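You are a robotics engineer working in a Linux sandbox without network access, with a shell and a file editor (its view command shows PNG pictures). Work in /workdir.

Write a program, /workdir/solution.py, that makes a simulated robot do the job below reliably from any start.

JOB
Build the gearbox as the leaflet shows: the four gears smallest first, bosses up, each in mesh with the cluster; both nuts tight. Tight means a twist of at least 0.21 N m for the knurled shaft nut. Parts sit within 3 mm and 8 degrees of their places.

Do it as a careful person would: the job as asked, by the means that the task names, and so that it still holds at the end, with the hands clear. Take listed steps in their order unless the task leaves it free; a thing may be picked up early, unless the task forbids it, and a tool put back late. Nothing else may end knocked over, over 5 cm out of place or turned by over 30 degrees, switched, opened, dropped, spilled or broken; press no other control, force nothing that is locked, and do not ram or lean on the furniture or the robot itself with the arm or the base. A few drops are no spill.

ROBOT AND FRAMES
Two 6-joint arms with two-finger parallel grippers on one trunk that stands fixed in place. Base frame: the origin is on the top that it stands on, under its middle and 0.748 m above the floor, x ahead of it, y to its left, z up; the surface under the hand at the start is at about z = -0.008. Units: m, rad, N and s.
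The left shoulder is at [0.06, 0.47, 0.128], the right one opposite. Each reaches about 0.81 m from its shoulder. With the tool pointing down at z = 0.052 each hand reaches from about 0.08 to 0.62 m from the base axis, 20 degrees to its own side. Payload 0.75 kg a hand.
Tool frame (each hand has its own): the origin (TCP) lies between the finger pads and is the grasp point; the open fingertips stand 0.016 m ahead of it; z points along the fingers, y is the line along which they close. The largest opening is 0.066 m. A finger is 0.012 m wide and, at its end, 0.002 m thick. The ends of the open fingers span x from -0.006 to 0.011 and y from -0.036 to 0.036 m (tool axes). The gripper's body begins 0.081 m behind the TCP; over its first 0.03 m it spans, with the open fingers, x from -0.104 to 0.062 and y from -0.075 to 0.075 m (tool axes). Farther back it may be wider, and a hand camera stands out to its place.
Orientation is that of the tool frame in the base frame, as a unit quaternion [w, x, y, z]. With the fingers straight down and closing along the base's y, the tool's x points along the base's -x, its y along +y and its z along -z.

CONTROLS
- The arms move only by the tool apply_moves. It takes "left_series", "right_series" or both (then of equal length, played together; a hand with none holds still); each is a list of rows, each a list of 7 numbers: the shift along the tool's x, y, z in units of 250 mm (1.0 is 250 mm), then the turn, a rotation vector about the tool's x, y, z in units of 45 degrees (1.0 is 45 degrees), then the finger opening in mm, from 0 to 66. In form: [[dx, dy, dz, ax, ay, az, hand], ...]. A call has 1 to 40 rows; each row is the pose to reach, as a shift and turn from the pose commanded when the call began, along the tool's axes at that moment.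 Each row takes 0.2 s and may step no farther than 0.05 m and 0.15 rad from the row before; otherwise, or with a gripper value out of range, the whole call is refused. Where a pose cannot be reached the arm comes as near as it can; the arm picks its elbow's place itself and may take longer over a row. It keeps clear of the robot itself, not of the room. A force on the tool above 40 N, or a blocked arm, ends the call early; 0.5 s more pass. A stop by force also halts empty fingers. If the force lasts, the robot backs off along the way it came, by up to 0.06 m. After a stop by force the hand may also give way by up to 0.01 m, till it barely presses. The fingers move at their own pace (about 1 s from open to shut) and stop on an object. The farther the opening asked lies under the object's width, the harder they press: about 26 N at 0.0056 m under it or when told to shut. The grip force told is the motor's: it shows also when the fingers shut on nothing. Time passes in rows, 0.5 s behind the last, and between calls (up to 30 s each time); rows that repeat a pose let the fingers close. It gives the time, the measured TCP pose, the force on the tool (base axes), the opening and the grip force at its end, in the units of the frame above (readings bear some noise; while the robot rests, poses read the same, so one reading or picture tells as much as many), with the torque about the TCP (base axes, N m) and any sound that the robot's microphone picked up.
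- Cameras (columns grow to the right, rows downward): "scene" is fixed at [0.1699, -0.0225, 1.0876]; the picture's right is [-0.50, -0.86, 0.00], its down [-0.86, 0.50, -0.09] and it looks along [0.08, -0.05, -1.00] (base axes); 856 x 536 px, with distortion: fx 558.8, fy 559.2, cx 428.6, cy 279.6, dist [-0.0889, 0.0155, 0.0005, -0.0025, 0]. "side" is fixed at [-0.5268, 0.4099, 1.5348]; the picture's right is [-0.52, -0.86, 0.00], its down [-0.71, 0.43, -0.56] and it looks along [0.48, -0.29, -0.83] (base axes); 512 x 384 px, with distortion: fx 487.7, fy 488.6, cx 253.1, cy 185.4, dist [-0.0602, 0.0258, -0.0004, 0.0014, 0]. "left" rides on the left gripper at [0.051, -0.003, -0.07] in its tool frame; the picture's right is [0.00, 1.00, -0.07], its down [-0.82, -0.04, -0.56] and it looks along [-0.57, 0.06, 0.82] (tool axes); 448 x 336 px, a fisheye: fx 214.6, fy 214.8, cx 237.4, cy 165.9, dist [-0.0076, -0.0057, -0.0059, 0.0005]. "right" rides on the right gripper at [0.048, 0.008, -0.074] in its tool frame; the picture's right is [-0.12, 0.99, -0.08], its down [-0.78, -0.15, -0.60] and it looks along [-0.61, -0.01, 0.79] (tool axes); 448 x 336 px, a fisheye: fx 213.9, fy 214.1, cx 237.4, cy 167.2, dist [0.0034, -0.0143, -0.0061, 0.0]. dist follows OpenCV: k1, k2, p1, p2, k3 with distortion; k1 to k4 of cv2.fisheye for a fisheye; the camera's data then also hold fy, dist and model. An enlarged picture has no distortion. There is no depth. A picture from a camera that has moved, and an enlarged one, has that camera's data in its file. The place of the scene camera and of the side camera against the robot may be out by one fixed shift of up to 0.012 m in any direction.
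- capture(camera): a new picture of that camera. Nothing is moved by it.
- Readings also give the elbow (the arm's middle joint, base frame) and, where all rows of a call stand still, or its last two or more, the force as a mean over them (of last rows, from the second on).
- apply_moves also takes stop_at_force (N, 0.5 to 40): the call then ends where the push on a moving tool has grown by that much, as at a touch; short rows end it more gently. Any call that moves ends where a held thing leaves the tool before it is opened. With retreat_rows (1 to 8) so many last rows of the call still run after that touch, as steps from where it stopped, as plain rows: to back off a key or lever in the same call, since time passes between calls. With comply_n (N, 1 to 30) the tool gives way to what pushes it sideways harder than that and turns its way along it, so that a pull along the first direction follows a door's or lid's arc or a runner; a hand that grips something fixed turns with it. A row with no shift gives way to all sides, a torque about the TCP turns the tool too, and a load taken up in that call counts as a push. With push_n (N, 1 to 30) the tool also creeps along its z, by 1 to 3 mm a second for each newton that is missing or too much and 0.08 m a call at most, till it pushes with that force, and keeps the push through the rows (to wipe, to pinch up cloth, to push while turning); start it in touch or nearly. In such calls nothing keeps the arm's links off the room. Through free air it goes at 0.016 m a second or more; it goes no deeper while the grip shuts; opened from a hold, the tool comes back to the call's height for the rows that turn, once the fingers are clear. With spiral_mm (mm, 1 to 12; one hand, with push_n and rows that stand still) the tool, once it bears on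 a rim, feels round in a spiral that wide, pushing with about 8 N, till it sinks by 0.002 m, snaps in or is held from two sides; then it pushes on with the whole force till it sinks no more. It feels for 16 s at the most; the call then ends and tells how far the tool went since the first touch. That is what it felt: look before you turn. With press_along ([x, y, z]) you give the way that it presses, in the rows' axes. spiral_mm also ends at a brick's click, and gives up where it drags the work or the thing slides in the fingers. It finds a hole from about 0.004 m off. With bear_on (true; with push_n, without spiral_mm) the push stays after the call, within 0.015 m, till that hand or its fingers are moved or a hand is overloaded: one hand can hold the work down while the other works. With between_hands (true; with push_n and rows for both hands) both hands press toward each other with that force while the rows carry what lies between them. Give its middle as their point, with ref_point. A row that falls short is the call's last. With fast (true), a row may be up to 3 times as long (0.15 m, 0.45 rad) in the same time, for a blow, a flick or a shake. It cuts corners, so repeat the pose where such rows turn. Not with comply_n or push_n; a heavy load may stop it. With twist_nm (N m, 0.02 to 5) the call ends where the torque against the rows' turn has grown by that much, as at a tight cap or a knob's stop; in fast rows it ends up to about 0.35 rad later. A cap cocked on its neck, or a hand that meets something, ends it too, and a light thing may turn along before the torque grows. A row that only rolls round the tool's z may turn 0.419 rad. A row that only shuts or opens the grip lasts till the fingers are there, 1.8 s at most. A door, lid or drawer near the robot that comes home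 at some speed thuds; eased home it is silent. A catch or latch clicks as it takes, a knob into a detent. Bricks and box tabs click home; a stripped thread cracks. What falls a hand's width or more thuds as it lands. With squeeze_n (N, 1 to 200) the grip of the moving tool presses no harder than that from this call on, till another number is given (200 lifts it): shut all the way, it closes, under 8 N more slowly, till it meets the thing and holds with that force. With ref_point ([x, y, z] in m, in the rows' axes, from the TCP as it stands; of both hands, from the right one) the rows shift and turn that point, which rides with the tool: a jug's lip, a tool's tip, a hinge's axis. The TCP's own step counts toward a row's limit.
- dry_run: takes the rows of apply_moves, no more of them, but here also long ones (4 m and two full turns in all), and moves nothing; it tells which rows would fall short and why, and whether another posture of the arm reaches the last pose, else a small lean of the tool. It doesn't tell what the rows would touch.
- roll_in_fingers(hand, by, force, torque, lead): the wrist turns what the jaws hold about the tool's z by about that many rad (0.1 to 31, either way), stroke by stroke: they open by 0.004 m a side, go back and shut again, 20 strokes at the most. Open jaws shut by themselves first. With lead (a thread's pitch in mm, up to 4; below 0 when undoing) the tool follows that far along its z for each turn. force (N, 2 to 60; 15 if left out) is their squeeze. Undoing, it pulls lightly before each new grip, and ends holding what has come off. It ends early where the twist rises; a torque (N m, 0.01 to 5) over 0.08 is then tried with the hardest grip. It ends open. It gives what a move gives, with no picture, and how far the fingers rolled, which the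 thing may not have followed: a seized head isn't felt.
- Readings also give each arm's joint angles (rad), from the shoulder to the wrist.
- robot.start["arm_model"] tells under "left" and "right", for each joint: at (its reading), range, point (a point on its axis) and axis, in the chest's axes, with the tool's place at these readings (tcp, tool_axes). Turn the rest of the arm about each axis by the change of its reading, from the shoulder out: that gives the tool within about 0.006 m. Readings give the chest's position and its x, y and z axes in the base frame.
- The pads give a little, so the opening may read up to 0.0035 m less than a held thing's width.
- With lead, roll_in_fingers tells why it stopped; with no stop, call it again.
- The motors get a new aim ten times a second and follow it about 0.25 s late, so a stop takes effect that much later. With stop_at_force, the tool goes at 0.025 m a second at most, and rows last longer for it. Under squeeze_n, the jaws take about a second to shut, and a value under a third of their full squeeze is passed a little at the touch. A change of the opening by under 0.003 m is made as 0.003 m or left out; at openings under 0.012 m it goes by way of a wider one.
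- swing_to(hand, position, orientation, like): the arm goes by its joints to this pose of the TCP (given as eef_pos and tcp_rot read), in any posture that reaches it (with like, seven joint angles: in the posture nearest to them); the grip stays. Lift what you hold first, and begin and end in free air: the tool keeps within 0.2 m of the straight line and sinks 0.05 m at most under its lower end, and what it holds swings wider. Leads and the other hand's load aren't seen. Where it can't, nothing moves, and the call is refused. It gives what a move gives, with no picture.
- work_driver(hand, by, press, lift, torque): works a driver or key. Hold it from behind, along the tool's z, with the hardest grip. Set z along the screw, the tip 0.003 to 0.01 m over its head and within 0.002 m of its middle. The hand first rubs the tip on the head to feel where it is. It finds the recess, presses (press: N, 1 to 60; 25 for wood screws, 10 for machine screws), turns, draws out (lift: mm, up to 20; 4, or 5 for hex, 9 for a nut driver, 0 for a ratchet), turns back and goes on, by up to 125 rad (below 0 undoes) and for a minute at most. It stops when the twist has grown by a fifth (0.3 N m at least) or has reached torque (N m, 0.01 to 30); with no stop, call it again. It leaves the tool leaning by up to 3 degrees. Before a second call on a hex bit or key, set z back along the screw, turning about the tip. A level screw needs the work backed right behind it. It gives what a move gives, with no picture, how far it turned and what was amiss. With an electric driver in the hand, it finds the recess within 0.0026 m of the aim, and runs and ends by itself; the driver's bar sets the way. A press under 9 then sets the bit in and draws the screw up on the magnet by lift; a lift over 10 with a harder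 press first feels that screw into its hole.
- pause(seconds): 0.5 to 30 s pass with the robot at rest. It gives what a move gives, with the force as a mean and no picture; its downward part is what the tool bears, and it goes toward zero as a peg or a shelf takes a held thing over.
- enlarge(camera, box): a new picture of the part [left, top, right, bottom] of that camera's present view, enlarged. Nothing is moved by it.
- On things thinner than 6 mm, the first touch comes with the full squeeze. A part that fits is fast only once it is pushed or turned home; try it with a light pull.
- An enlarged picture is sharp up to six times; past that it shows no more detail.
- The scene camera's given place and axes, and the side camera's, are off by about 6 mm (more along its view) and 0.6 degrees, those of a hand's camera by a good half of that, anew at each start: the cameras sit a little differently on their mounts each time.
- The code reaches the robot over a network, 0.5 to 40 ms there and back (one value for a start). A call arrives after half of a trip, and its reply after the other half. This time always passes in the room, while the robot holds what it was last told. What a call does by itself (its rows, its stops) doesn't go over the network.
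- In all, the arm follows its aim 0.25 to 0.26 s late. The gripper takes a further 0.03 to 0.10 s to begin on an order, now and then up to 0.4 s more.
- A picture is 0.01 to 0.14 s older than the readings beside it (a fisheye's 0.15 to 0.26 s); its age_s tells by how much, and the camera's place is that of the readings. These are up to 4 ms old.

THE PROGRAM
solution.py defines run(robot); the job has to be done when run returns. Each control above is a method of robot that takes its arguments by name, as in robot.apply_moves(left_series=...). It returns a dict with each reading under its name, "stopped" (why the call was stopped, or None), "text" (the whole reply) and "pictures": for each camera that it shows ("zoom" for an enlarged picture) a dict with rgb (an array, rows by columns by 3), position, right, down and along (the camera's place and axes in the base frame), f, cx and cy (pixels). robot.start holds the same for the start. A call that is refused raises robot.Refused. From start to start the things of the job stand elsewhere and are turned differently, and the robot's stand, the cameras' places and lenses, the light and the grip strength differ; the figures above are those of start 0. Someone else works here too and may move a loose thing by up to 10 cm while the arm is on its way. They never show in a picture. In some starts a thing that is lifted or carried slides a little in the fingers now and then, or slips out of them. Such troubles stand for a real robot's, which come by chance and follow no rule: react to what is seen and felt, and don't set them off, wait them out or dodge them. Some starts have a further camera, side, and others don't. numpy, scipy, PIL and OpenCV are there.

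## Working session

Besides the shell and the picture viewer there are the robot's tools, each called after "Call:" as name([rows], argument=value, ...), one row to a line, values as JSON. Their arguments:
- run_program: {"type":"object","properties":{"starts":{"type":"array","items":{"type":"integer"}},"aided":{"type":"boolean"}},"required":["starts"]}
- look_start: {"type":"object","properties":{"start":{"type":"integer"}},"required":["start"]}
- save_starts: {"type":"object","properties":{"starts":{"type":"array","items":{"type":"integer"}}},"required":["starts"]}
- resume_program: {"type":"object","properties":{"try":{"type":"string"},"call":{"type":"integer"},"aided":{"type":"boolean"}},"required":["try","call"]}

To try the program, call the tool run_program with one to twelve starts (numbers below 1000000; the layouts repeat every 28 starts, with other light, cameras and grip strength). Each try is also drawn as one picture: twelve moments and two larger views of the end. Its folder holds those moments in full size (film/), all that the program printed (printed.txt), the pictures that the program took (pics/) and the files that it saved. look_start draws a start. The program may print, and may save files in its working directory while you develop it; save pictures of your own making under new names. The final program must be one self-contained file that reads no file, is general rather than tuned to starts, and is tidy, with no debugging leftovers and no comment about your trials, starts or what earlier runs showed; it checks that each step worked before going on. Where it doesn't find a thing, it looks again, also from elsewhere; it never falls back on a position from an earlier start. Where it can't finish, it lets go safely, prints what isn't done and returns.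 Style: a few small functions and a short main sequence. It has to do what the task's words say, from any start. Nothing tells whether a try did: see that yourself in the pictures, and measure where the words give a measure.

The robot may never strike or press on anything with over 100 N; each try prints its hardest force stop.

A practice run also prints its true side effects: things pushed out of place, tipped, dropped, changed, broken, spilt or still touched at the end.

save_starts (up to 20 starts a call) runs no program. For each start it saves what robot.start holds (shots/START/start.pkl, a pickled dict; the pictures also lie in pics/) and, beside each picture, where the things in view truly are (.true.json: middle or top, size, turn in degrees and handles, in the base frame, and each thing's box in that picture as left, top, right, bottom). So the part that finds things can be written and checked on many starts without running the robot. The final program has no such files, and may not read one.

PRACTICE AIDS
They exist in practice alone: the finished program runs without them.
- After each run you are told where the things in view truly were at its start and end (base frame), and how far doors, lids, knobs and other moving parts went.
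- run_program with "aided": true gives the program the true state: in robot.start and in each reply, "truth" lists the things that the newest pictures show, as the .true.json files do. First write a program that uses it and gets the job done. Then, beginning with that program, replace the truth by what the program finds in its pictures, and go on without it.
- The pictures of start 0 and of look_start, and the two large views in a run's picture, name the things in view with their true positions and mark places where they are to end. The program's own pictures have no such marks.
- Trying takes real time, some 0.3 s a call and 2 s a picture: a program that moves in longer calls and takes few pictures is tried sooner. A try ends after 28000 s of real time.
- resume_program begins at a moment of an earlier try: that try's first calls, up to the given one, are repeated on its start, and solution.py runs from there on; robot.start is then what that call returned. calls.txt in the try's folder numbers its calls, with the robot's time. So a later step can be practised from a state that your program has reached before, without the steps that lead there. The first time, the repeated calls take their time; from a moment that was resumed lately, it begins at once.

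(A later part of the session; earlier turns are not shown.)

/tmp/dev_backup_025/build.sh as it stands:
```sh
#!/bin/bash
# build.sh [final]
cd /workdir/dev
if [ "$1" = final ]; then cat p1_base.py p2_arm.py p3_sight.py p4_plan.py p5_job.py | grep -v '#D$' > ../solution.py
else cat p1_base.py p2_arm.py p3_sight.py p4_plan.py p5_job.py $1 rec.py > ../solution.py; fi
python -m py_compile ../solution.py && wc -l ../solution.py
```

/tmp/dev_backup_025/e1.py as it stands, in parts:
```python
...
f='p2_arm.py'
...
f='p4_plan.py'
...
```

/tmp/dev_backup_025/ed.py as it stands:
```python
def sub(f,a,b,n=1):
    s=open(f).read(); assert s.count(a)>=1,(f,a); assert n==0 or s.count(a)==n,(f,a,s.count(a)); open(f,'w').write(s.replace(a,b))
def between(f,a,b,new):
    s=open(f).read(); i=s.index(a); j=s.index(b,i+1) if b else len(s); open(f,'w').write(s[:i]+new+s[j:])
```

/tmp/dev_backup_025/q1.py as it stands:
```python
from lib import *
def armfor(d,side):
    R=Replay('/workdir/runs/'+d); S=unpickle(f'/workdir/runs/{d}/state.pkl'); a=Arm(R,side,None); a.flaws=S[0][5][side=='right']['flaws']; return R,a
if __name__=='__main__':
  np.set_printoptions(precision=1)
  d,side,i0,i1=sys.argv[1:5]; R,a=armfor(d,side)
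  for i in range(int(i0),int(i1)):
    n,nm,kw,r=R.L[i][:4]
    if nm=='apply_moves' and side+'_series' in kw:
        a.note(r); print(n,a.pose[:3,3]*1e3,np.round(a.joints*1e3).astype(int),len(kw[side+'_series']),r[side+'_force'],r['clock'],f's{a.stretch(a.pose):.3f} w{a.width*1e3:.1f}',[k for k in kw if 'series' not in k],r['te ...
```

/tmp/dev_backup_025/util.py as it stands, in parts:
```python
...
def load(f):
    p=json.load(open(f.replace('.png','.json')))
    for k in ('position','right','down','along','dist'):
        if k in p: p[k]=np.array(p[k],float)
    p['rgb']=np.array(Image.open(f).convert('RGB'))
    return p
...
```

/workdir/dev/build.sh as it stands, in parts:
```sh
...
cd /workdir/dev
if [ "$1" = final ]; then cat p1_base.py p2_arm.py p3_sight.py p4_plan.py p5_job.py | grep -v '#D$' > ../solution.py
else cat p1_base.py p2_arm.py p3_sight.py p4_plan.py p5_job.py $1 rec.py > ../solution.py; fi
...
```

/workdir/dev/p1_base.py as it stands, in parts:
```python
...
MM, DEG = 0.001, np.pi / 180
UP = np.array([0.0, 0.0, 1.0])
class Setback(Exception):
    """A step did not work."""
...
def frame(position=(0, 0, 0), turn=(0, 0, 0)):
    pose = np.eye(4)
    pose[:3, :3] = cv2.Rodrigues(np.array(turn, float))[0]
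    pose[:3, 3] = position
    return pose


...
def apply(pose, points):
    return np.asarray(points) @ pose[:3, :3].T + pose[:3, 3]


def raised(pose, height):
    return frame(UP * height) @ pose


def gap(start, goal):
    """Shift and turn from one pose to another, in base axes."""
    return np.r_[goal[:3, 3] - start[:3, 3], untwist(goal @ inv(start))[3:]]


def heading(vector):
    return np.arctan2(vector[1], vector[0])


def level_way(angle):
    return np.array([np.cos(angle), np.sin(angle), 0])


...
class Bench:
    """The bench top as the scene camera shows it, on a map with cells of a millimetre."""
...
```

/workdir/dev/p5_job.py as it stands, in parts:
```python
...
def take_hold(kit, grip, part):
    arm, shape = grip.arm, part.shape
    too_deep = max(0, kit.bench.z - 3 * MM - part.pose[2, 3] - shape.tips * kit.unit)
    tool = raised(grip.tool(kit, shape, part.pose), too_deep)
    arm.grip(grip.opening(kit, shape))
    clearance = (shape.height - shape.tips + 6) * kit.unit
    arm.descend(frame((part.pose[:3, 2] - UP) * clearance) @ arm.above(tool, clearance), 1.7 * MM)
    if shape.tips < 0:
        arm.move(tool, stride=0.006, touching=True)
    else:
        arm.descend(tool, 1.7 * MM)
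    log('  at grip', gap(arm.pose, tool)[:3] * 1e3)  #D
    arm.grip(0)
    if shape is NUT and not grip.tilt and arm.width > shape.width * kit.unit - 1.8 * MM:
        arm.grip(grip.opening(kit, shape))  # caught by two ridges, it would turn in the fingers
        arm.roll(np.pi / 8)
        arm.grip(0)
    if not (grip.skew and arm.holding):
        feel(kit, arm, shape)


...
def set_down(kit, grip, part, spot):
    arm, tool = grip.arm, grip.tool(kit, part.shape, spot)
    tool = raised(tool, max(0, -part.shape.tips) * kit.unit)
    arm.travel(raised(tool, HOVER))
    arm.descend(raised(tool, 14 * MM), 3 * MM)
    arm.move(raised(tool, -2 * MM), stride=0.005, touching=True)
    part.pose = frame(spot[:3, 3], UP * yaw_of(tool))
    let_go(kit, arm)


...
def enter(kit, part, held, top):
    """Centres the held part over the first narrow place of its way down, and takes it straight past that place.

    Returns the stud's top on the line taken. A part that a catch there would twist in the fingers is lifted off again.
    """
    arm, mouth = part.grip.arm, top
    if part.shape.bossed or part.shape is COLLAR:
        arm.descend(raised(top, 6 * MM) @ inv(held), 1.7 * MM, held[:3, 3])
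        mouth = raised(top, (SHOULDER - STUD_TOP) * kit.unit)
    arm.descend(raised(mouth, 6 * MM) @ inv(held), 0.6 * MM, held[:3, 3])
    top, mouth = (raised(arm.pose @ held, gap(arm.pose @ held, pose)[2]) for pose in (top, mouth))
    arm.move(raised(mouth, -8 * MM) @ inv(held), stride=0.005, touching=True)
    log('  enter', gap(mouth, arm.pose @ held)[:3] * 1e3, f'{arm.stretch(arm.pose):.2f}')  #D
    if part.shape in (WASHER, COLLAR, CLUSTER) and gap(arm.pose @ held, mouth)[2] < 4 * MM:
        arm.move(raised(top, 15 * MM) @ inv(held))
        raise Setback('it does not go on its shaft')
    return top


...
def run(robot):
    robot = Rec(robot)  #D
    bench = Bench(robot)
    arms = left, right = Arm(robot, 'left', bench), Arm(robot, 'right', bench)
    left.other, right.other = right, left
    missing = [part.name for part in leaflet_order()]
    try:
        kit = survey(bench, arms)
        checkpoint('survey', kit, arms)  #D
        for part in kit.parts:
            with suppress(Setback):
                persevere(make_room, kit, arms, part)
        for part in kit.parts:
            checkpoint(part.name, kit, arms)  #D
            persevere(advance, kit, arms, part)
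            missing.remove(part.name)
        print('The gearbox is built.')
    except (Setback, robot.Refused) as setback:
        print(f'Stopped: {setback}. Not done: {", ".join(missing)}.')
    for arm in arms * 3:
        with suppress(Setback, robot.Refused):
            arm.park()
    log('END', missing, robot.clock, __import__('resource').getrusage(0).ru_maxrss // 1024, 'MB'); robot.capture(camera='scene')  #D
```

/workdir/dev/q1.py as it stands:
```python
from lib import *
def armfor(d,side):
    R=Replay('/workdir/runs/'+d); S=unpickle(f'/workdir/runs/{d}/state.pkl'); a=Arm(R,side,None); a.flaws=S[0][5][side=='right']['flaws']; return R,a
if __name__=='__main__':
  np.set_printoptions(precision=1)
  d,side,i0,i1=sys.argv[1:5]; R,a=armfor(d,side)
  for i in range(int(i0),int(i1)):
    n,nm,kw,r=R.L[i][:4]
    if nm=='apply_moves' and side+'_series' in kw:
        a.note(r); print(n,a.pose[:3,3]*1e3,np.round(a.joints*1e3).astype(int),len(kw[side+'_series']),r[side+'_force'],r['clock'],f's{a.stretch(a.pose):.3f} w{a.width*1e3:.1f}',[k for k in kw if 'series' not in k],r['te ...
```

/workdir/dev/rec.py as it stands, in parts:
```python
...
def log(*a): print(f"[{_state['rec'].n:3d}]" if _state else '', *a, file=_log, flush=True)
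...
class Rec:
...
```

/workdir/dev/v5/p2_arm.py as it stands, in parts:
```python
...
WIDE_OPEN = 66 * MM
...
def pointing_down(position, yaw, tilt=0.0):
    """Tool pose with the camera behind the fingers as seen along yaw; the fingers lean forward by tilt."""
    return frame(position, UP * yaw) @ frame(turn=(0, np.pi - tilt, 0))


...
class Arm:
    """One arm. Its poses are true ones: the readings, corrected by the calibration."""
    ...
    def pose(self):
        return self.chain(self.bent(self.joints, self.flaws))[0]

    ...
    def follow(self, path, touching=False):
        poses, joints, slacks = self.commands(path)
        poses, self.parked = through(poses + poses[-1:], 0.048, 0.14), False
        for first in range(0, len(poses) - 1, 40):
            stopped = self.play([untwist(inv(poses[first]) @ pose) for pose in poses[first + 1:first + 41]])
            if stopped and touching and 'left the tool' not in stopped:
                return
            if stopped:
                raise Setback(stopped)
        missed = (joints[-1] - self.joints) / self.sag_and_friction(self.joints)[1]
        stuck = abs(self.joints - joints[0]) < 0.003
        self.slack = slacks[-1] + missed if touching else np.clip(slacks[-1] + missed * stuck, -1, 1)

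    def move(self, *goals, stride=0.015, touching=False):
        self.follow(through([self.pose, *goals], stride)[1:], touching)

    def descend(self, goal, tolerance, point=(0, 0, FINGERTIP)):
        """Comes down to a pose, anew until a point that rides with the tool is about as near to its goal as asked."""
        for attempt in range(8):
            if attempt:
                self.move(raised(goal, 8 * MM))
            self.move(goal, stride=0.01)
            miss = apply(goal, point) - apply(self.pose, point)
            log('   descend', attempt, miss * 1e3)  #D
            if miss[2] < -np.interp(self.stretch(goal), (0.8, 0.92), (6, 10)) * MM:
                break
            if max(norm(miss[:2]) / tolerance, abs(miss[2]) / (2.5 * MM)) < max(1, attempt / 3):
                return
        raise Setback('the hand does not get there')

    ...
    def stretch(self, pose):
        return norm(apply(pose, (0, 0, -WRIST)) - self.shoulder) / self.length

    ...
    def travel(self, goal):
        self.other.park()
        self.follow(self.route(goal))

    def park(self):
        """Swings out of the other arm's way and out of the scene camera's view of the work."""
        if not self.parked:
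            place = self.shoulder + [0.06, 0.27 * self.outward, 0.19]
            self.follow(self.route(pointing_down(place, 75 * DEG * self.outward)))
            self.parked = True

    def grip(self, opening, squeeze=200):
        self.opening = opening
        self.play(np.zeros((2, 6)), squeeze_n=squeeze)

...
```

```bash
cd /workdir/dev && grep -n "force on" ../runs/037_start42/log.txt | cut -c1-200; cat > exp14.py <<'E'


def run(robot):
    robot = Rec(robot)
    bench = Bench(robot)
    arms = left, right = Arm(robot, 'left', bench), Arm(robot, 'right', bench)
    left.other, right.other = right, left
    import pickle
    out = []
    for arm, place, tilt in ((left, (0.26, -0.07, 0.14), 20), (right, (0.27, -0.12, 0.14), 0), (left, (0.27, 0.0, 0.2), 10)):
        bearing = heading(place - arm.shoulder); b = level_way(bearing); T = np.array([b, np.cross(UP, b), UP])
        goal = pointing_down(place, bearing, tilt * DEG); up = raised(goal, 8 * MM)
        arm.travel(raised(goal, 14 * MM))
        for rep in range(18):
            mode = rep % 3
            arm.move(frame(level_way(rep * 2.4) * 10 * MM) @ raised(goal, 30 * MM), raised(goal, 14 * MM))
            M = []
            for attempt in range(5):
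                if attempt == 0: arm.move(goal, stride=0.01)
                elif mode == 0: arm.move(up); arm.move(goal, stride=0.01)
                elif mode == 1: arm.move(up, up, goal, stride=0.01)
                else: arm.move(up, up, goal, stride=0.003)
                M.append(T @ gap(goal, arm.pose)[:3] * 1e3)
            p = arm.pose; arm.move(raised(p, -14 * MM), stride=(0.003, 0.008)[rep % 2], touching=True)
            out.append((arm.side, tilt, mode, rep % 2, np.array(M), T @ gap(raised(p, -14 * MM), arm.pose)[:3] * 1e3))
    pickle.dump(out, open('out.pkl', 'wb'))
E
python - <<'E'
from ed import *
sub('p2_arm.py',"stuck = abs(self.joints - joints[0]) < 0.003","stuck = np.ptp([*joints, self.joints], axis=0) < 0.003")
E
./build.sh exp14.py
```

```text
59:[124]    .. apply_moves {'stopped': 'stopped in row 4 (left hand): the force on the tool passed its limit at 66 N (the readings are from after the stop); the commanded pose is now the measured one'
1758 ../solution.py
```

Call:
run_program(starts=[51,55,32,79], aided=true)

```text
start 51: the program crashed; ended at 255 s after 170 calls; force stops 2, the hardest at 44 N; side effects: none; picture: runs/038_start51/film.png
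truly, at the start (base frame, m): bronze washer middle [0.209, 0.214, 0.034], turned -86.0 degrees; spacer collar middle [0.147, 0.147, 0.004], turned -142.0 degrees; black shim middle [0.211, 0.164, 0.034], turned -90.0 degrees; stepped gear cluster middle [0.255, 0.053, 0.039], turned 112.0 degrees; smallest gear middle [0.37, -0.531, 0.006], turned -67.0 degrees; small gear middle [0.268, -0.377, 0.006], turned -10.0 degrees; large gear middle [0.433, 0.176, 0.006], turned -39.0 degrees; largest gear middle [0.098, -0.312, 0.006], turned 110.0 degrees; bearing bridge middle [0.064, -0.11, 0.003], turned -69.0 degrees; knurled shaft nut middle [0.478, -0.383, 0.004], turned 19.0 degrees; knurled shaft nut middle [0.331, -0.124, 0.004], turned 96.0 degrees; leaflet middle [0.532, -0.1, 0.126], turned -69.0 degrees; knurled tower cap middle [0.225, 0.302, 0.013], turned -82.0 degrees; throttle slide middle [0.327, 0.344, 0.038], turned -61.0 degrees; red choke plunger middle [0.322, 0.396, 0.034], turned -86.0 degrees; orange air filter middle [0.17, 0.372, 0.022], turned -63.0 degrees
truly, at the end (base frame, m): bronze washer middle [0.209, 0.214, 0.034], turned -86.0 degrees; spacer collar middle [0.147, 0.147, 0.004], turned -142.0 degrees; black shim middle [0.211, 0.164, 0.034], turned -90.0 degrees; stepped gear cluster middle [0.255, 0.053, 0.039], turned 112.0 degrees; smallest gear middle [0.37, -0.531, 0.006], turned -67.0 degrees; small gear middle [0.268, -0.377, 0.006], turned -10.0 degrees; large gear middle [0.433, 0.176, 0.006], turned -39.0 degrees; largest gear middle [0.098, -0.312, 0.006], turned 110.0 degrees; bearing bridge middle [0.064, -0.11, 0.003], turned -69.0 degrees; knurled shaft nut middle [0.478, -0.383, 0.004], turned 19.0 degrees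; knurled shaft nut middle [0.331, -0.124, 0.004], turned 96.0 degrees; leaflet middle [0.532, -0.1, 0.126], turned -69.0 degrees; brass main jet middle [0.316, 0.5, 0.028], turned -86.0 degrees; leaflet middle [0.469, 0.667, 0.126], turned -86.0 degrees; slide spring middle [0.239, 0.462, 0.009], turned -41.0 degrees; knurled tower cap middle [0.225, 0.302, 0.013], turned -82.0 degrees
Traceback (most recent call last):
  File "solution.py", line 1716, in run
    elif mode == 1: arm.move(up, up, goal, stride=0.01)
                    ~~~~~~~~^^^^^^^^^^^^^^^^^^^^^^^^^^^
  File "solution.py", line 416, in move
    self.follow(through([self.pose, *goals], stride)[1:], touching)
    ~~~~~~~~~~~^^^^^^^^^^^^^^^^^^^^^^^^^^^^^^^^^^^^^^^^^^^^^^^^^^^^
  File "solution.py", line 410, in follow
    raise Setback(stopped)
<run_path>.Setback: stopped in row 4 (right hand): the force on the tool passed its limit at 44 N (the readings are from after the stop); the commanded pose is now the measured one

start 55: the program ran to its end; ended at 659 s after 456 calls; force stops 0; side effects: none; picture: runs/038_start55/film.png
truly, at the start (base frame, m): bronze washer middle [0.28, 0.225, 0.031], turned -97.0 degrees; spacer collar middle [0.1, 0.037, 0.003], turned 67.0 degrees; black shim middle [0.275, 0.178, 0.031], turned -97.0 degrees; stepped gear cluster middle [0.173, 0.28, 0.037], turned -14.0 degrees; smallest gear middle [0.095, -0.209, 0.004], turned 142.0 degrees; small gear middle [0.455, 0.147, 0.004], turned 94.0 degrees; large gear middle [0.427, -0.478, 0.004], turned -36.0 degrees; largest gear middle [0.27, -0.318, 0.004], turned 171.0 degrees; bearing bridge middle [0.308, 0.051, 0.002], turned -30.0 degrees; knurled shaft nut middle [0.224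, -0.429, 0.003], turned -118.0 degrees; knurled shaft nut middle [0.401, -0.071, 0.003], turned -103.0 degrees; leaflet middle [0.533, -0.166, 0.128], turned -97.0 degrees; throttle slide middle [0.42, 0.337, 0.035], turned -72.0 degrees; knurled tower cap middle [0.318, 0.362, 0.011], turned -134.0 degrees; red choke plunger middle [0.425, 0.386, 0.031], turned -97.0 degrees
truly, at the end (base frame, m): bronze washer middle [0.28, 0.225, 0.031], turned -97.0 degrees; spacer collar middle [0.1, 0.037, 0.003], turned 67.0 degrees; black shim middle [0.275, 0.178, 0.031], turned -97.0 degrees; stepped gear cluster middle [0.173, 0.28, 0.037], turned -14.0 degrees; smallest gear middle [0.095, -0.209, 0.004], turned 142.0 degrees; small gear middle [0.455, 0.147, 0.004], turned 94.0 degrees; large gear middle [0.427, -0.478, 0.004], turned -36.0 degrees; largest gear middle [0.27, -0.318, 0.004], turned 171.0 degrees; bearing bridge middle [0.308, 0.051, 0.002], turned -30.0 degrees; knurled shaft nut middle [0.224, -0.429, 0.003], turned -118.0 degrees; knurled shaft nut middle [0.401, -0.071, 0.003], turned -103.0 degrees; leaflet middle [0.533, -0.166, 0.128], turned -97.0 degrees; throttle slide middle [0.42, 0.337, 0.035], turned -72.0 degrees; knurled tower cap middle [0.318, 0.362, 0.011], turned -134.0 degrees; red choke plunger middle [0.425, 0.386, 0.031], turned -97.0 degrees

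start 32: the program ran to its end; ended at 660 s after 456 calls; force stops 0; side effects: none; picture: runs/038_start32/film.png
truly, at the start (base frame, m): bronze washer middle [0.238, 0.353, 0.026], turned -92.0 degrees; spacer collar middle [0.2, 0.167, -0.003], turned -2.0 degrees; black shim middle [0.236, 0.305, 0.026], turned -92.0 degrees; stepped gear cluster middle [0.106, 0.176, 0.031], turned -103.0 degrees; smallest gear middle [0.234, -0.218, -0.001], turned 105.0 degrees; small gear middle [0.37, 0.289, -0.001], turned -160.0 degrees; large gear middle [0.216, -0.418, -0.001], turned -98.0 degrees; largest gear middle [0.128, -0.138, -0.001], turned 125.0 degrees; bearing bridge middle [0.007, 0.238, -0.004], turned 114.0 degrees; knurled shaft nut middle [0.225, -0.129, -0.003], turned -70.0 degrees; knurled shaft nut middle [0.329, -0.017, -0.003], turned 27.0 degrees; leaflet middle [0.544, -0.018, 0.126], turned -84.0 degrees; throttle slide middle [0.368, 0.471, 0.031], turned -67.0 degrees; knurled tower cap middle [0.242, 0.493, 0.006], turned -39.0 degrees; red choke plunger middle [0.369, 0.523, 0.027], turned -92.0 degrees
truly, at the end (base frame, m): bronze washer middle [0.238, 0.353, 0.026], turned -92.0 degrees; spacer collar middle [0.2, 0.167, -0.003], turned -2.0 degrees; black shim middle [0.236, 0.305, 0.026], turned -92.0 degrees; stepped gear cluster middle [0.106, 0.176, 0.031], turned -103.0 degrees; smallest gear middle [0.234, -0.218, -0.001], turned 105.0 degrees; small gear middle [0.37, 0.289, -0.001], turned -160.0 degrees; large gear middle [0.216, -0.418, -0.001], turned -98.0 degrees; largest gear middle [0.128, -0.138, -0.001], turned 125.0 degrees; bearing bridge middle [0.007, 0.238, -0.004], turned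 114.0 degrees; knurled shaft nut middle [0.225, -0.129, -0.003], turned -70.0 degrees; knurled shaft nut middle [0.329, -0.017, -0.003], turned 27.0 degrees; leaflet middle [0.544, -0.018, 0.126], turned -84.0 degrees

start 79: the program crashed; ended at 245 s after 164 calls; force stops 1, the hardest at 41 N; side effects: none; picture: runs/038_start79/film.png
truly, at the start (base frame, m): bronze washer middle [0.209, 0.214, 0.034], turned -86.0 degrees; spacer collar middle [0.147, 0.147, 0.004], turned -142.0 degrees; black shim middle [0.211, 0.164, 0.034], turned -90.0 degrees; stepped gear cluster middle [0.255, 0.053, 0.039], turned 112.0 degrees; smallest gear middle [0.37, -0.531, 0.006], turned -67.0 degrees; small gear middle [0.268, -0.377, 0.006], turned -10.0 degrees; large gear middle [0.433, 0.176, 0.006], turned -39.0 degrees; largest gear middle [0.098, -0.312, 0.006], turned 110.0 degrees; bearing bridge middle [0.064, -0.11, 0.003], turned -69.0 degrees; knurled shaft nut middle [0.478, -0.383, 0.004], turned 19.0 degrees; knurled shaft nut middle [0.331, -0.124, 0.004], turned 96.0 degrees; knurled tower cap middle [0.225, 0.302, 0.013], turned -82.0 degrees; throttle slide middle [0.327, 0.344, 0.038], turned -61.0 degrees; leaflet middle [0.532, -0.1, 0.126], turned -69.0 degrees; red choke plunger middle [0.322, 0.396, 0.034], turned -86.0 degrees; orange air filter middle [0.17, 0.372, 0.022], turned -63.0 degrees
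truly, at the end (base frame, m): bronze washer middle [0.209, 0.214, 0.034], turned -86.0 degrees; spacer collar middle [0.147, 0.147, 0.004], turned -142.0 degrees; black shim middle [0.211, 0.164, 0.034], turned -90.0 degrees; stepped gear cluster middle [0.255, 0.053, 0.039], turned 112.0 degrees; smallest gear middle [0.37, -0.531, 0.006], turned -67.0 degrees; small gear middle [0.268, -0.377, 0.006], turned -10.0 degrees; large gear middle [0.433, 0.176, 0.006], turned -39.0 degrees; largest gear middle [0.098, -0.312, 0.006], turned 110.0 degrees; bearing bridge middle [0.064, -0.11, 0.003], turned -69.0 degrees; knurled shaft nut middle [0.478, -0.383, 0.004], turned 19.0 degrees; knurled shaft nut middle [0.331, -0.124, 0.004], turned 96.0 degrees; leaflet middle [0.532, -0.1, 0.126], turned -69.0 degrees; red fibre gasket middle [0.178, 0.913, 0.024], turned -86.0 degrees; float chamber lid middle [0.239, 0.827, 0.004], turned -86.0 degrees; blue fuel union middle [0.302, 0.855, 0.003], turned 124.0 degrees; brass main jet middle [0.316, 0.5, 0.028], turned -86.0 degrees
Traceback (most recent call last):
  File "solution.py", line 1715, in run
    elif mode == 0: arm.move(up); arm.move(goal, stride=0.01)
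                                  ~~~~~~~~^^^^^^^^^^^^^^^^^^^
  File "solution.py", line 416, in move
    self.follow(through([self.pose, *goals], stride)[1:], touching)
    ~~~~~~~~~~~^^^^^^^^^^^^^^^^^^^^^^^^^^^^^^^^^^^^^^^^^^^^^^^^^^^^
  File "solution.py", line 410, in follow
    raise Setback(stopped)
<run_path>.Setback: stopped in row 2 (right hand): the force on the tool passed its limit at 41 N (the readings are from after the stop); the commanded pose is now the measured one
```

```bash
cd /workdir/dev && cat > q35.py <<'E'
import pickle,glob,sys,numpy as np
np.set_printoptions(precision=2,suppress=True,linewidth=200)
O=[(f[-10:-8],*o) for f in glob.glob('/workdir/runs/'+sys.argv[1]+'*/out.pkl') for o in pickle.load(open(f,'rb'))]
rms=lambda v:np.sqrt((np.array(v).reshape(-1,3)**2).mean(0))
for key in sorted({o[1:3] for o in O}):
    S=[o for o in O if o[1:3]==key]
    print(key,'first',rms([o[5][0] for o in S]),'drift by stride',*(rms([o[6] for o in S if o[4]==s]) for s in (0,1)), 'mean',np.mean([o[6] for o in S],0))
    for m in sorted({o[3] for o in S}):
        v=np.array([o[5][1:] for o in S if o[3]==m]).reshape(-1,3)
        print('   mode',m,'retry rms',rms(v),'P(<.6) %.2f'%np.mean(np.hypot(v[:,0],v[:,1])<.6),'drift',rms([o[6] for o in S if o[3]==m]))
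E
python q35.py 038; ./L 037_start42 116 128; python q1.py 037_start42 left 122 126
```

```text
('left', 10) first [0.6  0.83 1.96] drift by stride [0.56 0.55 1.55] [0.63 0.38 1.65] mean [-0.04 -0.05  0.09]
   mode 0 retry rms [0.59 0.75 2.29] P(<.6) 0.31 drift [0.81 0.54 1.54]
   mode 1 retry rms [0.61 0.74 1.92] P(<.6) 0.33 drift [0.46 0.58 1.59]
   mode 2 retry rms [0.69 0.63 2.68] P(<.6) 0.31 drift [0.44 0.23 1.66]
('left', 20) first [0.66 0.73 2.23] drift by stride [1.29 0.67 1.62] [0.71 0.43 2.5 ] mean [ 0.15  0.01 -0.43]
   mode 0 retry rms [0.84 0.78 2.33] P(<.6) 0.25 drift [0.96 0.76 2.58]
   mode 1 retry rms [1.11 0.75 3.78] P(<.6) 0.23 drift [1.26 0.41 2.02]
   mode 2 retry rms [0.86 1.04 2.74] P(<.6) 0.19 drift [0.87 0.45 1.62]
('right', 0) first [1.02 0.98 1.37] drift by stride [0.62 0.52 1.03] [0.46 0.32 0.98] mean [ 0.13 -0.02 -0.02]
   mode 0 retry rms [0.71 0.89 1.31] P(<.6) 0.31 drift [0.42 0.51 1.02]
   mode 1 retry rms [0.81 0.88 1.04] P(<.6) 0.38 drift [0.73 0.24 0.97]
   mode 2 retry rms [0.68 1.08 1.18] P(<.6) 0.19 drift [0.42 0.48 1.02]
[118] plan bronze washer 25 (12 14) left [  30.     0.  -100.4  -69.6] None
[121]   inspect 0.81 [ 3.2 -1.6] 
[121]   rivals ['14:0.82', '18:0.32']
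[123]    descend 0 [-1.2 -0.9 -0.1]
[124]    .. apply_moves {'stopped': 'stopped in row 4 (left hand): the force on the tool passed its limit at 66 N (the readings are from after the sto
[124]   at grip [-1.  -0.1 -6.9]
122 [152.9 211.3  46.2] [  952  -254  2614   866   501 -1433] 2 [0.9, -0.5, 4.3] 256.4 s0.355 w42.1 ['squeeze_n'] 
123 [158.  210.5  19.7] [  934  -143  2637  1068   422 -1676] 4 [0.4, -2.3, 6.3] 257.7 s0.344 w42.1 [] 
124 [157.9 209.7  10.7] [  929  -102  2648  1187   403 -1813] 4 [-2.4, 7.2, 4.8] 259.1 s0.339 w42.1 [] 
125 [157.6 209.4  10.9] [  932  -103  2648  1185   401 -1819] 2 [-3.3, -1.5, 0.2] 260.4 s0.339 w26.2 ['squeeze_n'] 
```

```bash
cd /workdir/dev && python - <<'E'
from ed import *
sub('p2_arm.py',"stuck = np.ptp([*joints, self.joints], axis=0) < 0.003","stuck = abs(self.joints - joints[0]) < 0.003")
between('p2_arm.py',"        for attempt in range(8):","        raise Setback('the hand does not get there')","""        stretch = self.stretch(goal)
        for attempt in range(10):
            if attempt:
                self.move(raised(goal, 8 * MM))
            self.move(goal, stride=0.01 * stretch)
            miss, allowance = apply(goal, point) - apply(self.pose, point), attempt ** 2 / 50 * MM
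            log('   descend', attempt, miss * 1e3)  #D
            if miss[2] < -np.interp(stretch, (0.8, 0.92), (6, 10)) * MM:
                break
            if norm(miss[:2]) < tolerance + allowance and abs(miss[2]) < 2.5 * MM + 2 * allowance:
                return
""")
sub('p5_job.py',"arm.move(raised(mouth, -8 * MM) @ inv(held), stride=0.005, touching=True)","arm.move(raised(mouth, -8 * MM) @ inv(held), stride=0.008, touching=True)")
sub('p5_job.py',"""    too_deep = max(0, kit.bench.z - 3 * MM - part.pose[2, 3] - shape.tips * kit.unit)
    tool = raised(grip.tool(kit, shape, part.pose), too_deep)
""","""    deepest = kit.bench.z + (4 * abs(grip.tilt) - 3) * MM
    tool = raised(grip.tool(kit, shape, part.pose), max(0, deepest - part.pose[2, 3] - shape.tips * kit.unit))
""")
sub('p5_job.py',"arm.move(tool, stride=0.006, touching=True)","arm.move(tool, stride=0.003, touching=True)")
sub('p5_job.py',"arm.move(raised(tool, -2 * MM), stride=0.005, touching=True)","arm.move(raised(tool, -2 * MM), stride=0.003, touching=True)")
sub('p5_job.py',"""    for arm in arms * 3:
        with suppress(Setback, robot.Refused):
            arm.park()
""","""    withdraw(arms)
""")
sub('p5_job.py',"""def run(robot):""",'''def withdraw(arms):
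    """Takes the hands clear of the work."""
    for arm in arms * 3:
        with suppress(Setback, arm.robot.Refused):
            if arm.opening == 0:
                arm.grip(WIDE_OPEN)
            arm.park()


def run(robot):''')
E
python undef.py | grep -v "unused local"; ./build.sh
```

```text
unused globals {'run'}
1740 ../solution.py
```

Call:
run_program(starts=[107,83,88,58,59,62,65,66])

```text
start 107: the program ran to its end; ended at 1175 s after 1013 calls; force stops 0; side effects: none; picture: runs/039_start107/film.png
truly, at the start (base frame, m): bronze washer middle [0.209, 0.214, 0.034], turned -86.0 degrees; spacer collar middle [0.147, 0.147, 0.004], turned -142.0 degrees; black shim middle [0.211, 0.164, 0.034], turned -90.0 degrees; stepped gear cluster middle [0.255, 0.053, 0.039], turned 112.0 degrees; smallest gear middle [0.37, -0.531, 0.006], turned -67.0 degrees; small gear middle [0.268, -0.377, 0.006], turned -10.0 degrees; large gear middle [0.433, 0.176, 0.006], turned -39.0 degrees; largest gear middle [0.098, -0.312, 0.006], turned 110.0 degrees; bearing bridge middle [0.064, -0.11, 0.003], turned -69.0 degrees; knurled shaft nut middle [0.478, -0.383, 0.004], turned 19.0 degrees; knurled shaft nut middle [0.331, -0.124, 0.004], turned 96.0 degrees; leaflet middle [0.532, -0.1, 0.126], turned -69.0 degrees; knurled tower cap middle [0.225, 0.302, 0.013], turned -82.0 degrees; throttle slide middle [0.327, 0.344, 0.038], turned -61.0 degrees; red choke plunger middle [0.322, 0.396, 0.034], turned -86.0 degrees; orange air filter middle [0.17, 0.372, 0.022], turned -63.0 degrees
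truly, at the end (base frame, m): bronze washer middle [0.245, -0.1, 0.02], turned -79.0 degrees; spacer collar middle [0.249, -0.159, 0.025], turned -165.0 degrees; black shim middle [0.249, -0.158, 0.104], turned -108.0 degrees; stepped gear cluster middle [0.245, -0.099, 0.063], turned 104.0 degrees; smallest gear middle [0.249, -0.159, 0.041], turned 10.0 degrees; small gear middle [0.249, -0.158, 0.059], turned 27.0 degrees; large gear middle [0.249, -0.158, 0.076], turned -109.0 degrees; largest gear middle [0.249, -0.158, 0.094], turned 81.0 degrees; bearing bridge middle [0.248, -0.129, 0.111], turned -86.0 degrees; knurled shaft nut middle [0.245, -0.1, 0.124], turned 158.0 degrees; knurled shaft nut middle [0.249, -0.159, 0.124], turned 19.0 degrees; blue fuel union middle [0.302, 0.855, 0.003], turned 124.0 degrees; brass main jet middle [0.316, 0.5, 0.028], turned -86.0 degrees; leaflet middle [0.469, 0.667, 0.126], turned -86.0 degrees; slide spring middle [0.239, 0.462, 0.009], turned -41.0 degrees; silver pilot jet middle [0.319, 0.448, 0.03], turned -86.0 degrees
The gearbox is built.

start 83: the program ran to its end; ended at 1132 s after 1042 calls; force stops 0; side effects: none; picture: runs/039_start83/film.png
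truly, at the start (base frame, m): bronze washer middle [0.28, 0.225, 0.031], turned -97.0 degrees; spacer collar middle [0.1, 0.037, 0.003], turned 67.0 degrees; black shim middle [0.275, 0.178, 0.031], turned -97.0 degrees; stepped gear cluster middle [0.173, 0.28, 0.037], turned -14.0 degrees; smallest gear middle [0.095, -0.209, 0.004], turned 142.0 degrees; small gear middle [0.455, 0.147, 0.004], turned 94.0 degrees; large gear middle [0.427, -0.478, 0.004], turned -36.0 degrees; largest gear middle [0.27, -0.318, 0.004], turned 171.0 degrees; bearing bridge middle [0.308, 0.051, 0.002], turned -30.0 degrees; knurled shaft nut middle [0.224, -0.429, 0.003], turned -118.0 degrees; knurled shaft nut middle [0.401, -0.071, 0.003], turned -103.0 degrees; leaflet middle [0.533, -0.166, 0.128], turned -97.0 degrees; throttle slide middle [0.42, 0.337, 0.035], turned -72.0 degrees; knurled tower cap middle [0.318, 0.362, 0.011], turned -134.0 degrees; red choke plunger middle [0.425, 0.386, 0.031], turned -97.0 degrees
truly, at the end (base frame, m): spacer collar middle [0.252, -0.146, 0.023], turned 69.0 degrees; black shim middle [0.252, -0.146, 0.099], turned -106.0 degrees; stepped gear cluster middle [0.259, -0.089, 0.06], turned -12.0 degrees; smallest gear middle [0.252, -0.146, 0.038], turned 152.0 degrees; small gear middle [0.252, -0.146, 0.055], turned 39.0 degrees; large gear middle [0.252, -0.146, 0.072], turned 27.0 degrees; largest gear middle [0.252, -0.146, 0.089], turned -168.0 degrees; bearing bridge middle [0.255, -0.118, 0.106], turned 83.0 degrees; knurled shaft nut middle [0.258, -0.09, 0.119], turned -154.0 degrees; knurled shaft nut middle [0.252, -0.146, 0.119], turned 51.0 degrees; white plug middle [0.435, -0.847, 0.002], turned -97.0 degrees
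The gearbox is built.

start 88: the program ran to its end; ended at 1057 s after 866 calls; force stops 1, the hardest at 40 N; side effects: none; picture: runs/039_start88/film.png
truly, at the start (base frame, m): bronze washer middle [0.238, 0.353, 0.026], turned -92.0 degrees; spacer collar middle [0.2, 0.167, -0.003], turned -2.0 degrees; black shim middle [0.236, 0.305, 0.026], turned -92.0 degrees; stepped gear cluster middle [0.106, 0.176, 0.031], turned -103.0 degrees; smallest gear middle [0.234, -0.218, -0.001], turned 105.0 degrees; small gear middle [0.37, 0.289, -0.001], turned -160.0 degrees; large gear middle [0.216, -0.418, -0.001], turned -98.0 degrees; largest gear middle [0.128, -0.138, -0.001], turned 125.0 degrees; bearing bridge middle [0.007, 0.238, -0.004], turned 114.0 degrees; knurled shaft nut middle [0.225, -0.129, -0.003], turned -70.0 degrees; knurled shaft nut middle [0.329, -0.017, -0.003], turned 27.0 degrees; leaflet middle [0.544, -0.018, 0.126], turned -84.0 degrees; throttle slide middle [0.368, 0.471, 0.031], turned -67.0 degrees; knurled tower cap middle [0.242, 0.493, 0.006], turned -39.0 degrees; red choke plunger middle [0.369, 0.523, 0.027], turned -92.0 degrees; silver pilot jet middle [0.371, 0.575, 0.024], turned -92.0 degrees
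truly, at the end (base frame, m): bronze washer middle [0.242, 0.038, 0.013], turned -66.0 degrees; spacer collar middle [0.24, -0.02, 0.018], turned 135.0 degrees; black shim middle [0.239, -0.021, 0.095], turned -74.0 degrees; stepped gear cluster middle [0.241, 0.037, 0.055], turned -88.0 degrees; smallest gear middle [0.239, -0.02, 0.033], turned 120.0 degrees; small gear middle [0.24, -0.02, 0.05], turned -76.0 degrees; large gear middle [0.24, -0.02, 0.067], turned -44.0 degrees; largest gear middle [0.239, -0.02, 0.085], turned 121.0 degrees; bearing bridge middle [0.241, 0.009, 0.102], turned 88.0 degrees; knurled shaft nut middle [0.239, -0.02, 0.114], turned 150.0 degrees; knurled shaft nut middle [0.241, 0.037, 0.115], turned -106.0 degrees; orange air filter middle [0.254, 0.611, 0.015], turned -70.0 degrees; slide spring middle [0.288, 0.668, 0.003], turned -52.0 degrees; brass main jet middle [0.373, 0.628, 0.022], turned -92.0 degrees; silver pilot jet middle [0.371, 0.575, 0.024], turned -92.0 degrees; knurled tower cap middle [0.242, 0.493, 0.006], turned -39.0 degrees
The gearbox is built.

start 58: the program ran to its end; ended at 1128 s after 639 calls; force stops 0; side effects: none; picture: runs/039_start58/film.png
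truly, at the start (base frame, m): bronze washer middle [0.244, 0.324, 0.026], turned -86.0 degrees; spacer collar middle [0.409, 0.049, -0.003], turned 116.0 degrees; black shim middle [0.247, 0.279, 0.026], turned -87.0 degrees; stepped gear cluster middle [0.107, 0.175, 0.031], turned -6.0 degrees; smallest gear middle [0.108, -0.188, -0.001], turned -81.0 degrees; small gear middle [0.465, 0.273, -0.001], turned 39.0 degrees; large gear middle [0.397, -0.202, -0.001], turned -45.0 degrees; largest gear middle [0.402, -0.309, -0.001], turned 119.0 degrees; bearing bridge middle [0.417, -0.08, -0.004], turned -78.0 degrees; knurled shaft nut middle [0.454, -0.412, -0.003], turned -143.0 degrees; knurled shaft nut middle [0.304, -0.293, -0.003], turned 90.0 degrees; leaflet middle [0.599, -0.045, 0.124], turned -93.0 degrees; throttle slide middle [0.363, 0.459, 0.03], turned -62.0 degrees; knurled tower cap middle [0.248, 0.46, 0.006], turned -110.0 degrees; red choke plunger middle [0.359, 0.509, 0.026], turned -87.0 degrees
truly, at the end (base frame, m): bronze washer middle [0.277, 0.012, 0.013], turned -77.0 degrees; spacer collar middle [0.28, -0.044, 0.018], turned 112.0 degrees; black shim middle [0.28, -0.044, 0.092], turned -76.0 degrees; stepped gear cluster middle [0.277, 0.012, 0.054], turned 11.0 degrees; smallest gear middle [0.281, -0.044, 0.033], turned -98.0 degrees; small gear middle [0.28, -0.044, 0.049], turned -27.0 degrees; large gear middle [0.281, -0.044, 0.066], turned -16.0 degrees; largest gear middle [0.281, -0.044, 0.083], turned 163.0 degrees; bearing bridge middle [0.279, -0.017, 0.099], turned -87.0 degrees; knurled shaft nut middle [0.277, 0.012, 0.112], turned 127.0 degrees; knurled shaft nut middle [0.28, -0.044, 0.111], turned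 -12.0 degrees; slide spring middle [0.237, 0.637, 0.003], turned -122.0 degrees; orange air filter middle [0.268, 0.563, 0.015], turned -80.0 degrees; brass main jet middle [0.353, 0.61, 0.021], turned -87.0 degrees; float chamber lid middle [0.279, 0.941, -0.002], turned -87.0 degrees; silver pilot jet middle [0.356, 0.56, 0.023], turned -87.0 degrees
The gearbox is built.

start 59: the program ran to its end; ended at 1211 s after 606 calls; force stops 0; side effects: none; picture: runs/039_start59/film.png
truly, at the start (base frame, m): bronze washer middle [0.293, 0.279, 0.032], turned -100.0 degrees; spacer collar middle [0.439, 0.192, 0.004], turned -116.0 degrees; black shim middle [0.289, 0.233, 0.032], turned -97.0 degrees; stepped gear cluster middle [0.263, 0.093, 0.038], turned 114.0 degrees; smallest gear middle [0.2, -0.345, 0.006], turned -127.0 degrees; small gear middle [0.374, -0.427, 0.006], turned 112.0 degrees; large gear middle [0.05, -0.278, 0.006], turned -127.0 degrees; largest gear middle [0.165, 0.328, 0.006], turned 81.0 degrees; bearing bridge middle [0.149, 0.027, 0.003], turned -81.0 degrees; knurled shaft nut middle [0.275, -0.397, 0.004], turned -92.0 degrees; knurled shaft nut middle [0.38, -0.147, 0.004], turned 9.0 degrees; leaflet middle [0.555, -0.082, 0.133], turned -94.0 degrees; knurled tower cap middle [0.357, 0.37, 0.013], turned -48.0 degrees; throttle slide middle [0.434, 0.393, 0.036], turned -72.0 degrees; red choke plunger middle [0.438, 0.441, 0.032], turned -97.0 degrees
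truly, at the end (base frame, m): bronze washer middle [0.274, -0.036, 0.019], turned -88.0 degrees; spacer collar middle [0.267, -0.092, 0.024], turned 156.0 degrees; black shim middle [0.289, 0.233, 0.032], turned -97.0 degrees; stepped gear cluster middle [0.273, -0.036, 0.061], turned 108.0 degrees; smallest gear middle [0.236, -0.185, 0.012], turned 122.0 degrees; small gear middle [0.374, -0.427, 0.006], turned 112.0 degrees; large gear middle [0.05, -0.278, 0.006], turned -127.0 degrees; largest gear middle [0.165, 0.328, 0.006], turned 81.0 degrees; bearing bridge middle [0.149, 0.027, 0.003], turned -81.0 degrees; knurled shaft nut middle [0.275, -0.397, 0.004], turned -92.0 degrees; knurled shaft nut middle [0.38, -0.147, 0.004], turned 9.0 degrees; orange air filter middle [0.289, 0.536, 0.02], turned -98.0 degrees; slide spring middle [0.373, 0.593, 0.01], turned -152.0 degrees
Stopped: the smallest gear could not be put in its place: it is nowhere to be seen. Not done: smallest gear, small gear, large gear, largest gear, black shim, bridge, first nut, second nut.

start 62: the program ran to its end; ended at 1139 s after 1066 calls; force stops 0; side effects: none; picture: runs/039_start62/film.png
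truly, at the start (base frame, m): bronze washer middle [0.213, 0.366, 0.027], turned -89.0 degrees; spacer collar middle [0.158, -0.356, -0.003], turned -152.0 degrees; black shim middle [0.214, 0.317, 0.027], turned -89.0 degrees; stepped gear cluster middle [0.332, 0.202, 0.033], turned -97.0 degrees; smallest gear middle [0.334, -0.331, -0.001], turned 157.0 degrees; small gear middle [0.281, 0.352, -0.001], turned 130.0 degrees; large gear middle [0.066, -0.127, -0.001], turned -120.0 degrees; largest gear middle [0.2, -0.267, -0.001], turned 112.0 degrees; bearing bridge middle [0.322, -0.14, -0.004], turned -103.0 degrees; knurled shaft nut middle [0.426, 0.299, -0.003], turned 114.0 degrees; knurled shaft nut middle [0.356, -0.021, -0.003], turned -24.0 degrees; leaflet middle [0.538, 0.027, 0.128], turned -93.0 degrees; white plug middle [0.51, -0.676, -0.003], turned -89.0 degrees; throttle slide middle [0.337, 0.49, 0.032], turned -64.0 degrees; knurled tower cap middle [0.233, 0.461, 0.007], turned -76.0 degrees; red choke plunger middle [0.335, 0.543, 0.028], turned -89.0 degrees
truly, at the end (base frame, m): bronze washer middle [0.234, 0.052, 0.013], turned 101.0 degrees; black shim middle [0.235, -0.008, 0.097], turned -63.0 degrees; stepped gear cluster middle [0.234, 0.052, 0.057], turned -125.0 degrees; smallest gear middle [0.235, -0.007, 0.034], turned -154.0 degrees; small gear middle [0.235, -0.007, 0.052], turned -152.0 degrees; large gear middle [0.235, -0.008, 0.07], turned -118.0 degrees; largest gear middle [0.235, -0.007, 0.087], turned 127.0 degrees; bearing bridge middle [0.235, 0.023, 0.105], turned -89.0 degrees; knurled shaft nut middle [0.235, -0.007, 0.117], turned -172.0 degrees; knurled shaft nut middle [0.234, 0.052, 0.118],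 turned -154.0 degrees; slide spring middle [0.25, 0.665, 0.004], turned -57.0 degrees; orange air filter middle [0.184, 0.55, 0.015], turned -128.0 degrees; brass main jet middle [0.333, 0.649, 0.022], turned -89.0 degrees; silver pilot jet middle [0.334, 0.596, 0.024], turned -89.0 degrees; red choke plunger middle [0.335, 0.543, 0.028], turned -89.0 degrees; throttle slide middle [0.337, 0.49, 0.032], turned -64.0 degrees
The gearbox is built.

start 65: the program ran to its end; ended at 1056 s after 792 calls; force stops 0; side effects: none; picture: runs/039_start65/film.png
truly, at the start (base frame, m): bronze washer middle [0.164, 0.338, 0.027], turned -90.0 degrees; spacer collar middle [0.25, -0.296, -0.002], turned -120.0 degrees; black shim middle [0.163, 0.291, 0.027], turned -90.0 degrees; stepped gear cluster middle [0.24, 0.176, 0.032], turned 124.0 degrees; smallest gear middle [0.164, -0.242, 0.0], turned 85.0 degrees; small gear middle [0.222, -0.42, 0.0], turned -41.0 degrees; large gear middle [0.267, -0.203, 0.0], turned -55.0 degrees; largest gear middle [0.337, 0.354, 0.0], turned 91.0 degrees; bearing bridge middle [0.076, 0.236, -0.003], turned -45.0 degrees; knurled shaft nut middle [0.299, 0.024, -0.002], turned -163.0 degrees; knurled shaft nut middle [0.324, 0.166, -0.002], turned 69.0 degrees; throttle slide middle [0.291, 0.463, 0.03], turned -65.0 degrees; red choke plunger middle [0.29, 0.513, 0.026], turned -90.0 degrees; knurled tower cap middle [0.225, 0.416, 0.007], turned -34.0 degrees; silver pilot jet middle [0.291, 0.564, 0.023], turned -90.0 degrees; brass main jet middle [0.291, 0.614, 0.021], turned -90.0 degrees
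truly, at the end (base frame, m): bronze washer middle [0.176, 0.023, 0.013], turned -100.0 degrees; spacer collar middle [0.175, -0.034, 0.018], turned -95.0 degrees; black shim middle [0.176, -0.034, 0.094], turned -96.0 degrees; stepped gear cluster middle [0.176, 0.022, 0.055], turned 106.0 degrees; smallest gear middle [0.176, -0.034, 0.034], turned 99.0 degrees; small gear middle [0.176, -0.034, 0.05], turned -110.0 degrees; large gear middle [0.176, -0.034, 0.067], turned -27.0 degrees; largest gear middle [0.176, -0.034, 0.084], turned 37.0 degrees; bearing bridge middle [0.176, -0.006, 0.101], turned -91.0 degrees; knurled shaft nut middle [0.176, 0.023, 0.114], turned -128.0 degrees; knurled shaft nut middle [0.176, -0.034, 0.113], turned 22.0 degrees; orange air filter middle [0.167, 0.618, 0.015], turned -56.0 degrees; slide spring middle [0.236, 0.63, 0.004], turned -111.0 degrees; brass main jet middle [0.291, 0.614, 0.021], turned -90.0 degrees; silver pilot jet middle [0.291, 0.564, 0.023], turned -90.0 degrees; red choke plunger middle [0.29, 0.513, 0.026], turned -90.0 degrees
The gearbox is built.

start 66: the program ran to its end; ended at 1233 s after 772 calls; force stops 0; side effects: none; picture: runs/039_start66/film.png
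truly, at the start (base frame, m): bronze washer middle [0.274, 0.335, 0.031], turned -96.0 degrees; spacer collar middle [0.402, -0.098, 0.002], turned 120.0 degrees; black shim middle [0.271, 0.288, 0.031], turned -93.0 degrees; stepped gear cluster middle [0.258, 0.172, 0.036], turned 57.0 degrees; smallest gear middle [0.353, 0.395, 0.004], turned -176.0 degrees; small gear middle [0.347, -0.223, 0.004], turned -99.0 degrees; large gear middle [0.082, -0.269, 0.004], turned -69.0 degrees; largest gear middle [0.411, -0.389, 0.004], turned -69.0 degrees; bearing bridge middle [0.565, 0.152, 0.001], turned 1.0 degrees; knurled shaft nut middle [0.224, -0.335, 0.002], turned 11.0 degrees; knurled shaft nut middle [0.361, -0.057, 0.002], turned -32.0 degrees; throttle slide middle [0.407, 0.458, 0.033], turned -68.0 degrees; red choke plunger middle [0.408, 0.505, 0.029], turned -93.0 degrees; silver pilot jet middle [0.411, 0.553, 0.026], turned -93.0 degrees; knurled tower cap middle [0.295, 0.453, 0.01], turned -113.0 degrees; brass main jet middle [0.413, 0.6, 0.024], turned -93.0 degrees
truly, at the end (base frame, m): bronze washer middle [0.272, 0.019, 0.018], turned -88.0 degrees; spacer collar middle [0.269, -0.038, 0.023], turned 16.0 degrees; black shim middle [0.268, -0.038, 0.098], turned -105.0 degrees; stepped gear cluster middle [0.272, 0.019, 0.059], turned 53.0 degrees; smallest gear middle [0.269, -0.037, 0.038], turned -96.0 degrees; small gear middle [0.269, -0.037, 0.054], turned -73.0 degrees; large gear middle [0.269, -0.038, 0.071], turned -110.0 degrees; largest gear middle [0.269, -0.037, 0.088], turned -14.0 degrees; bearing bridge middle [0.271, -0.01, 0.105], turned -93.0 degrees; knurled shaft nut middle [0.269, -0.038, 0.117], turned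 -69.0 degrees; knurled shaft nut middle [0.272, 0.019, 0.117], turned 174.0 degrees; orange air filter middle [0.236, 0.529, 0.018], turned -124.0 degrees; silver pilot jet middle [0.411, 0.553, 0.026], turned -93.0 degrees
The gearbox is built.
```

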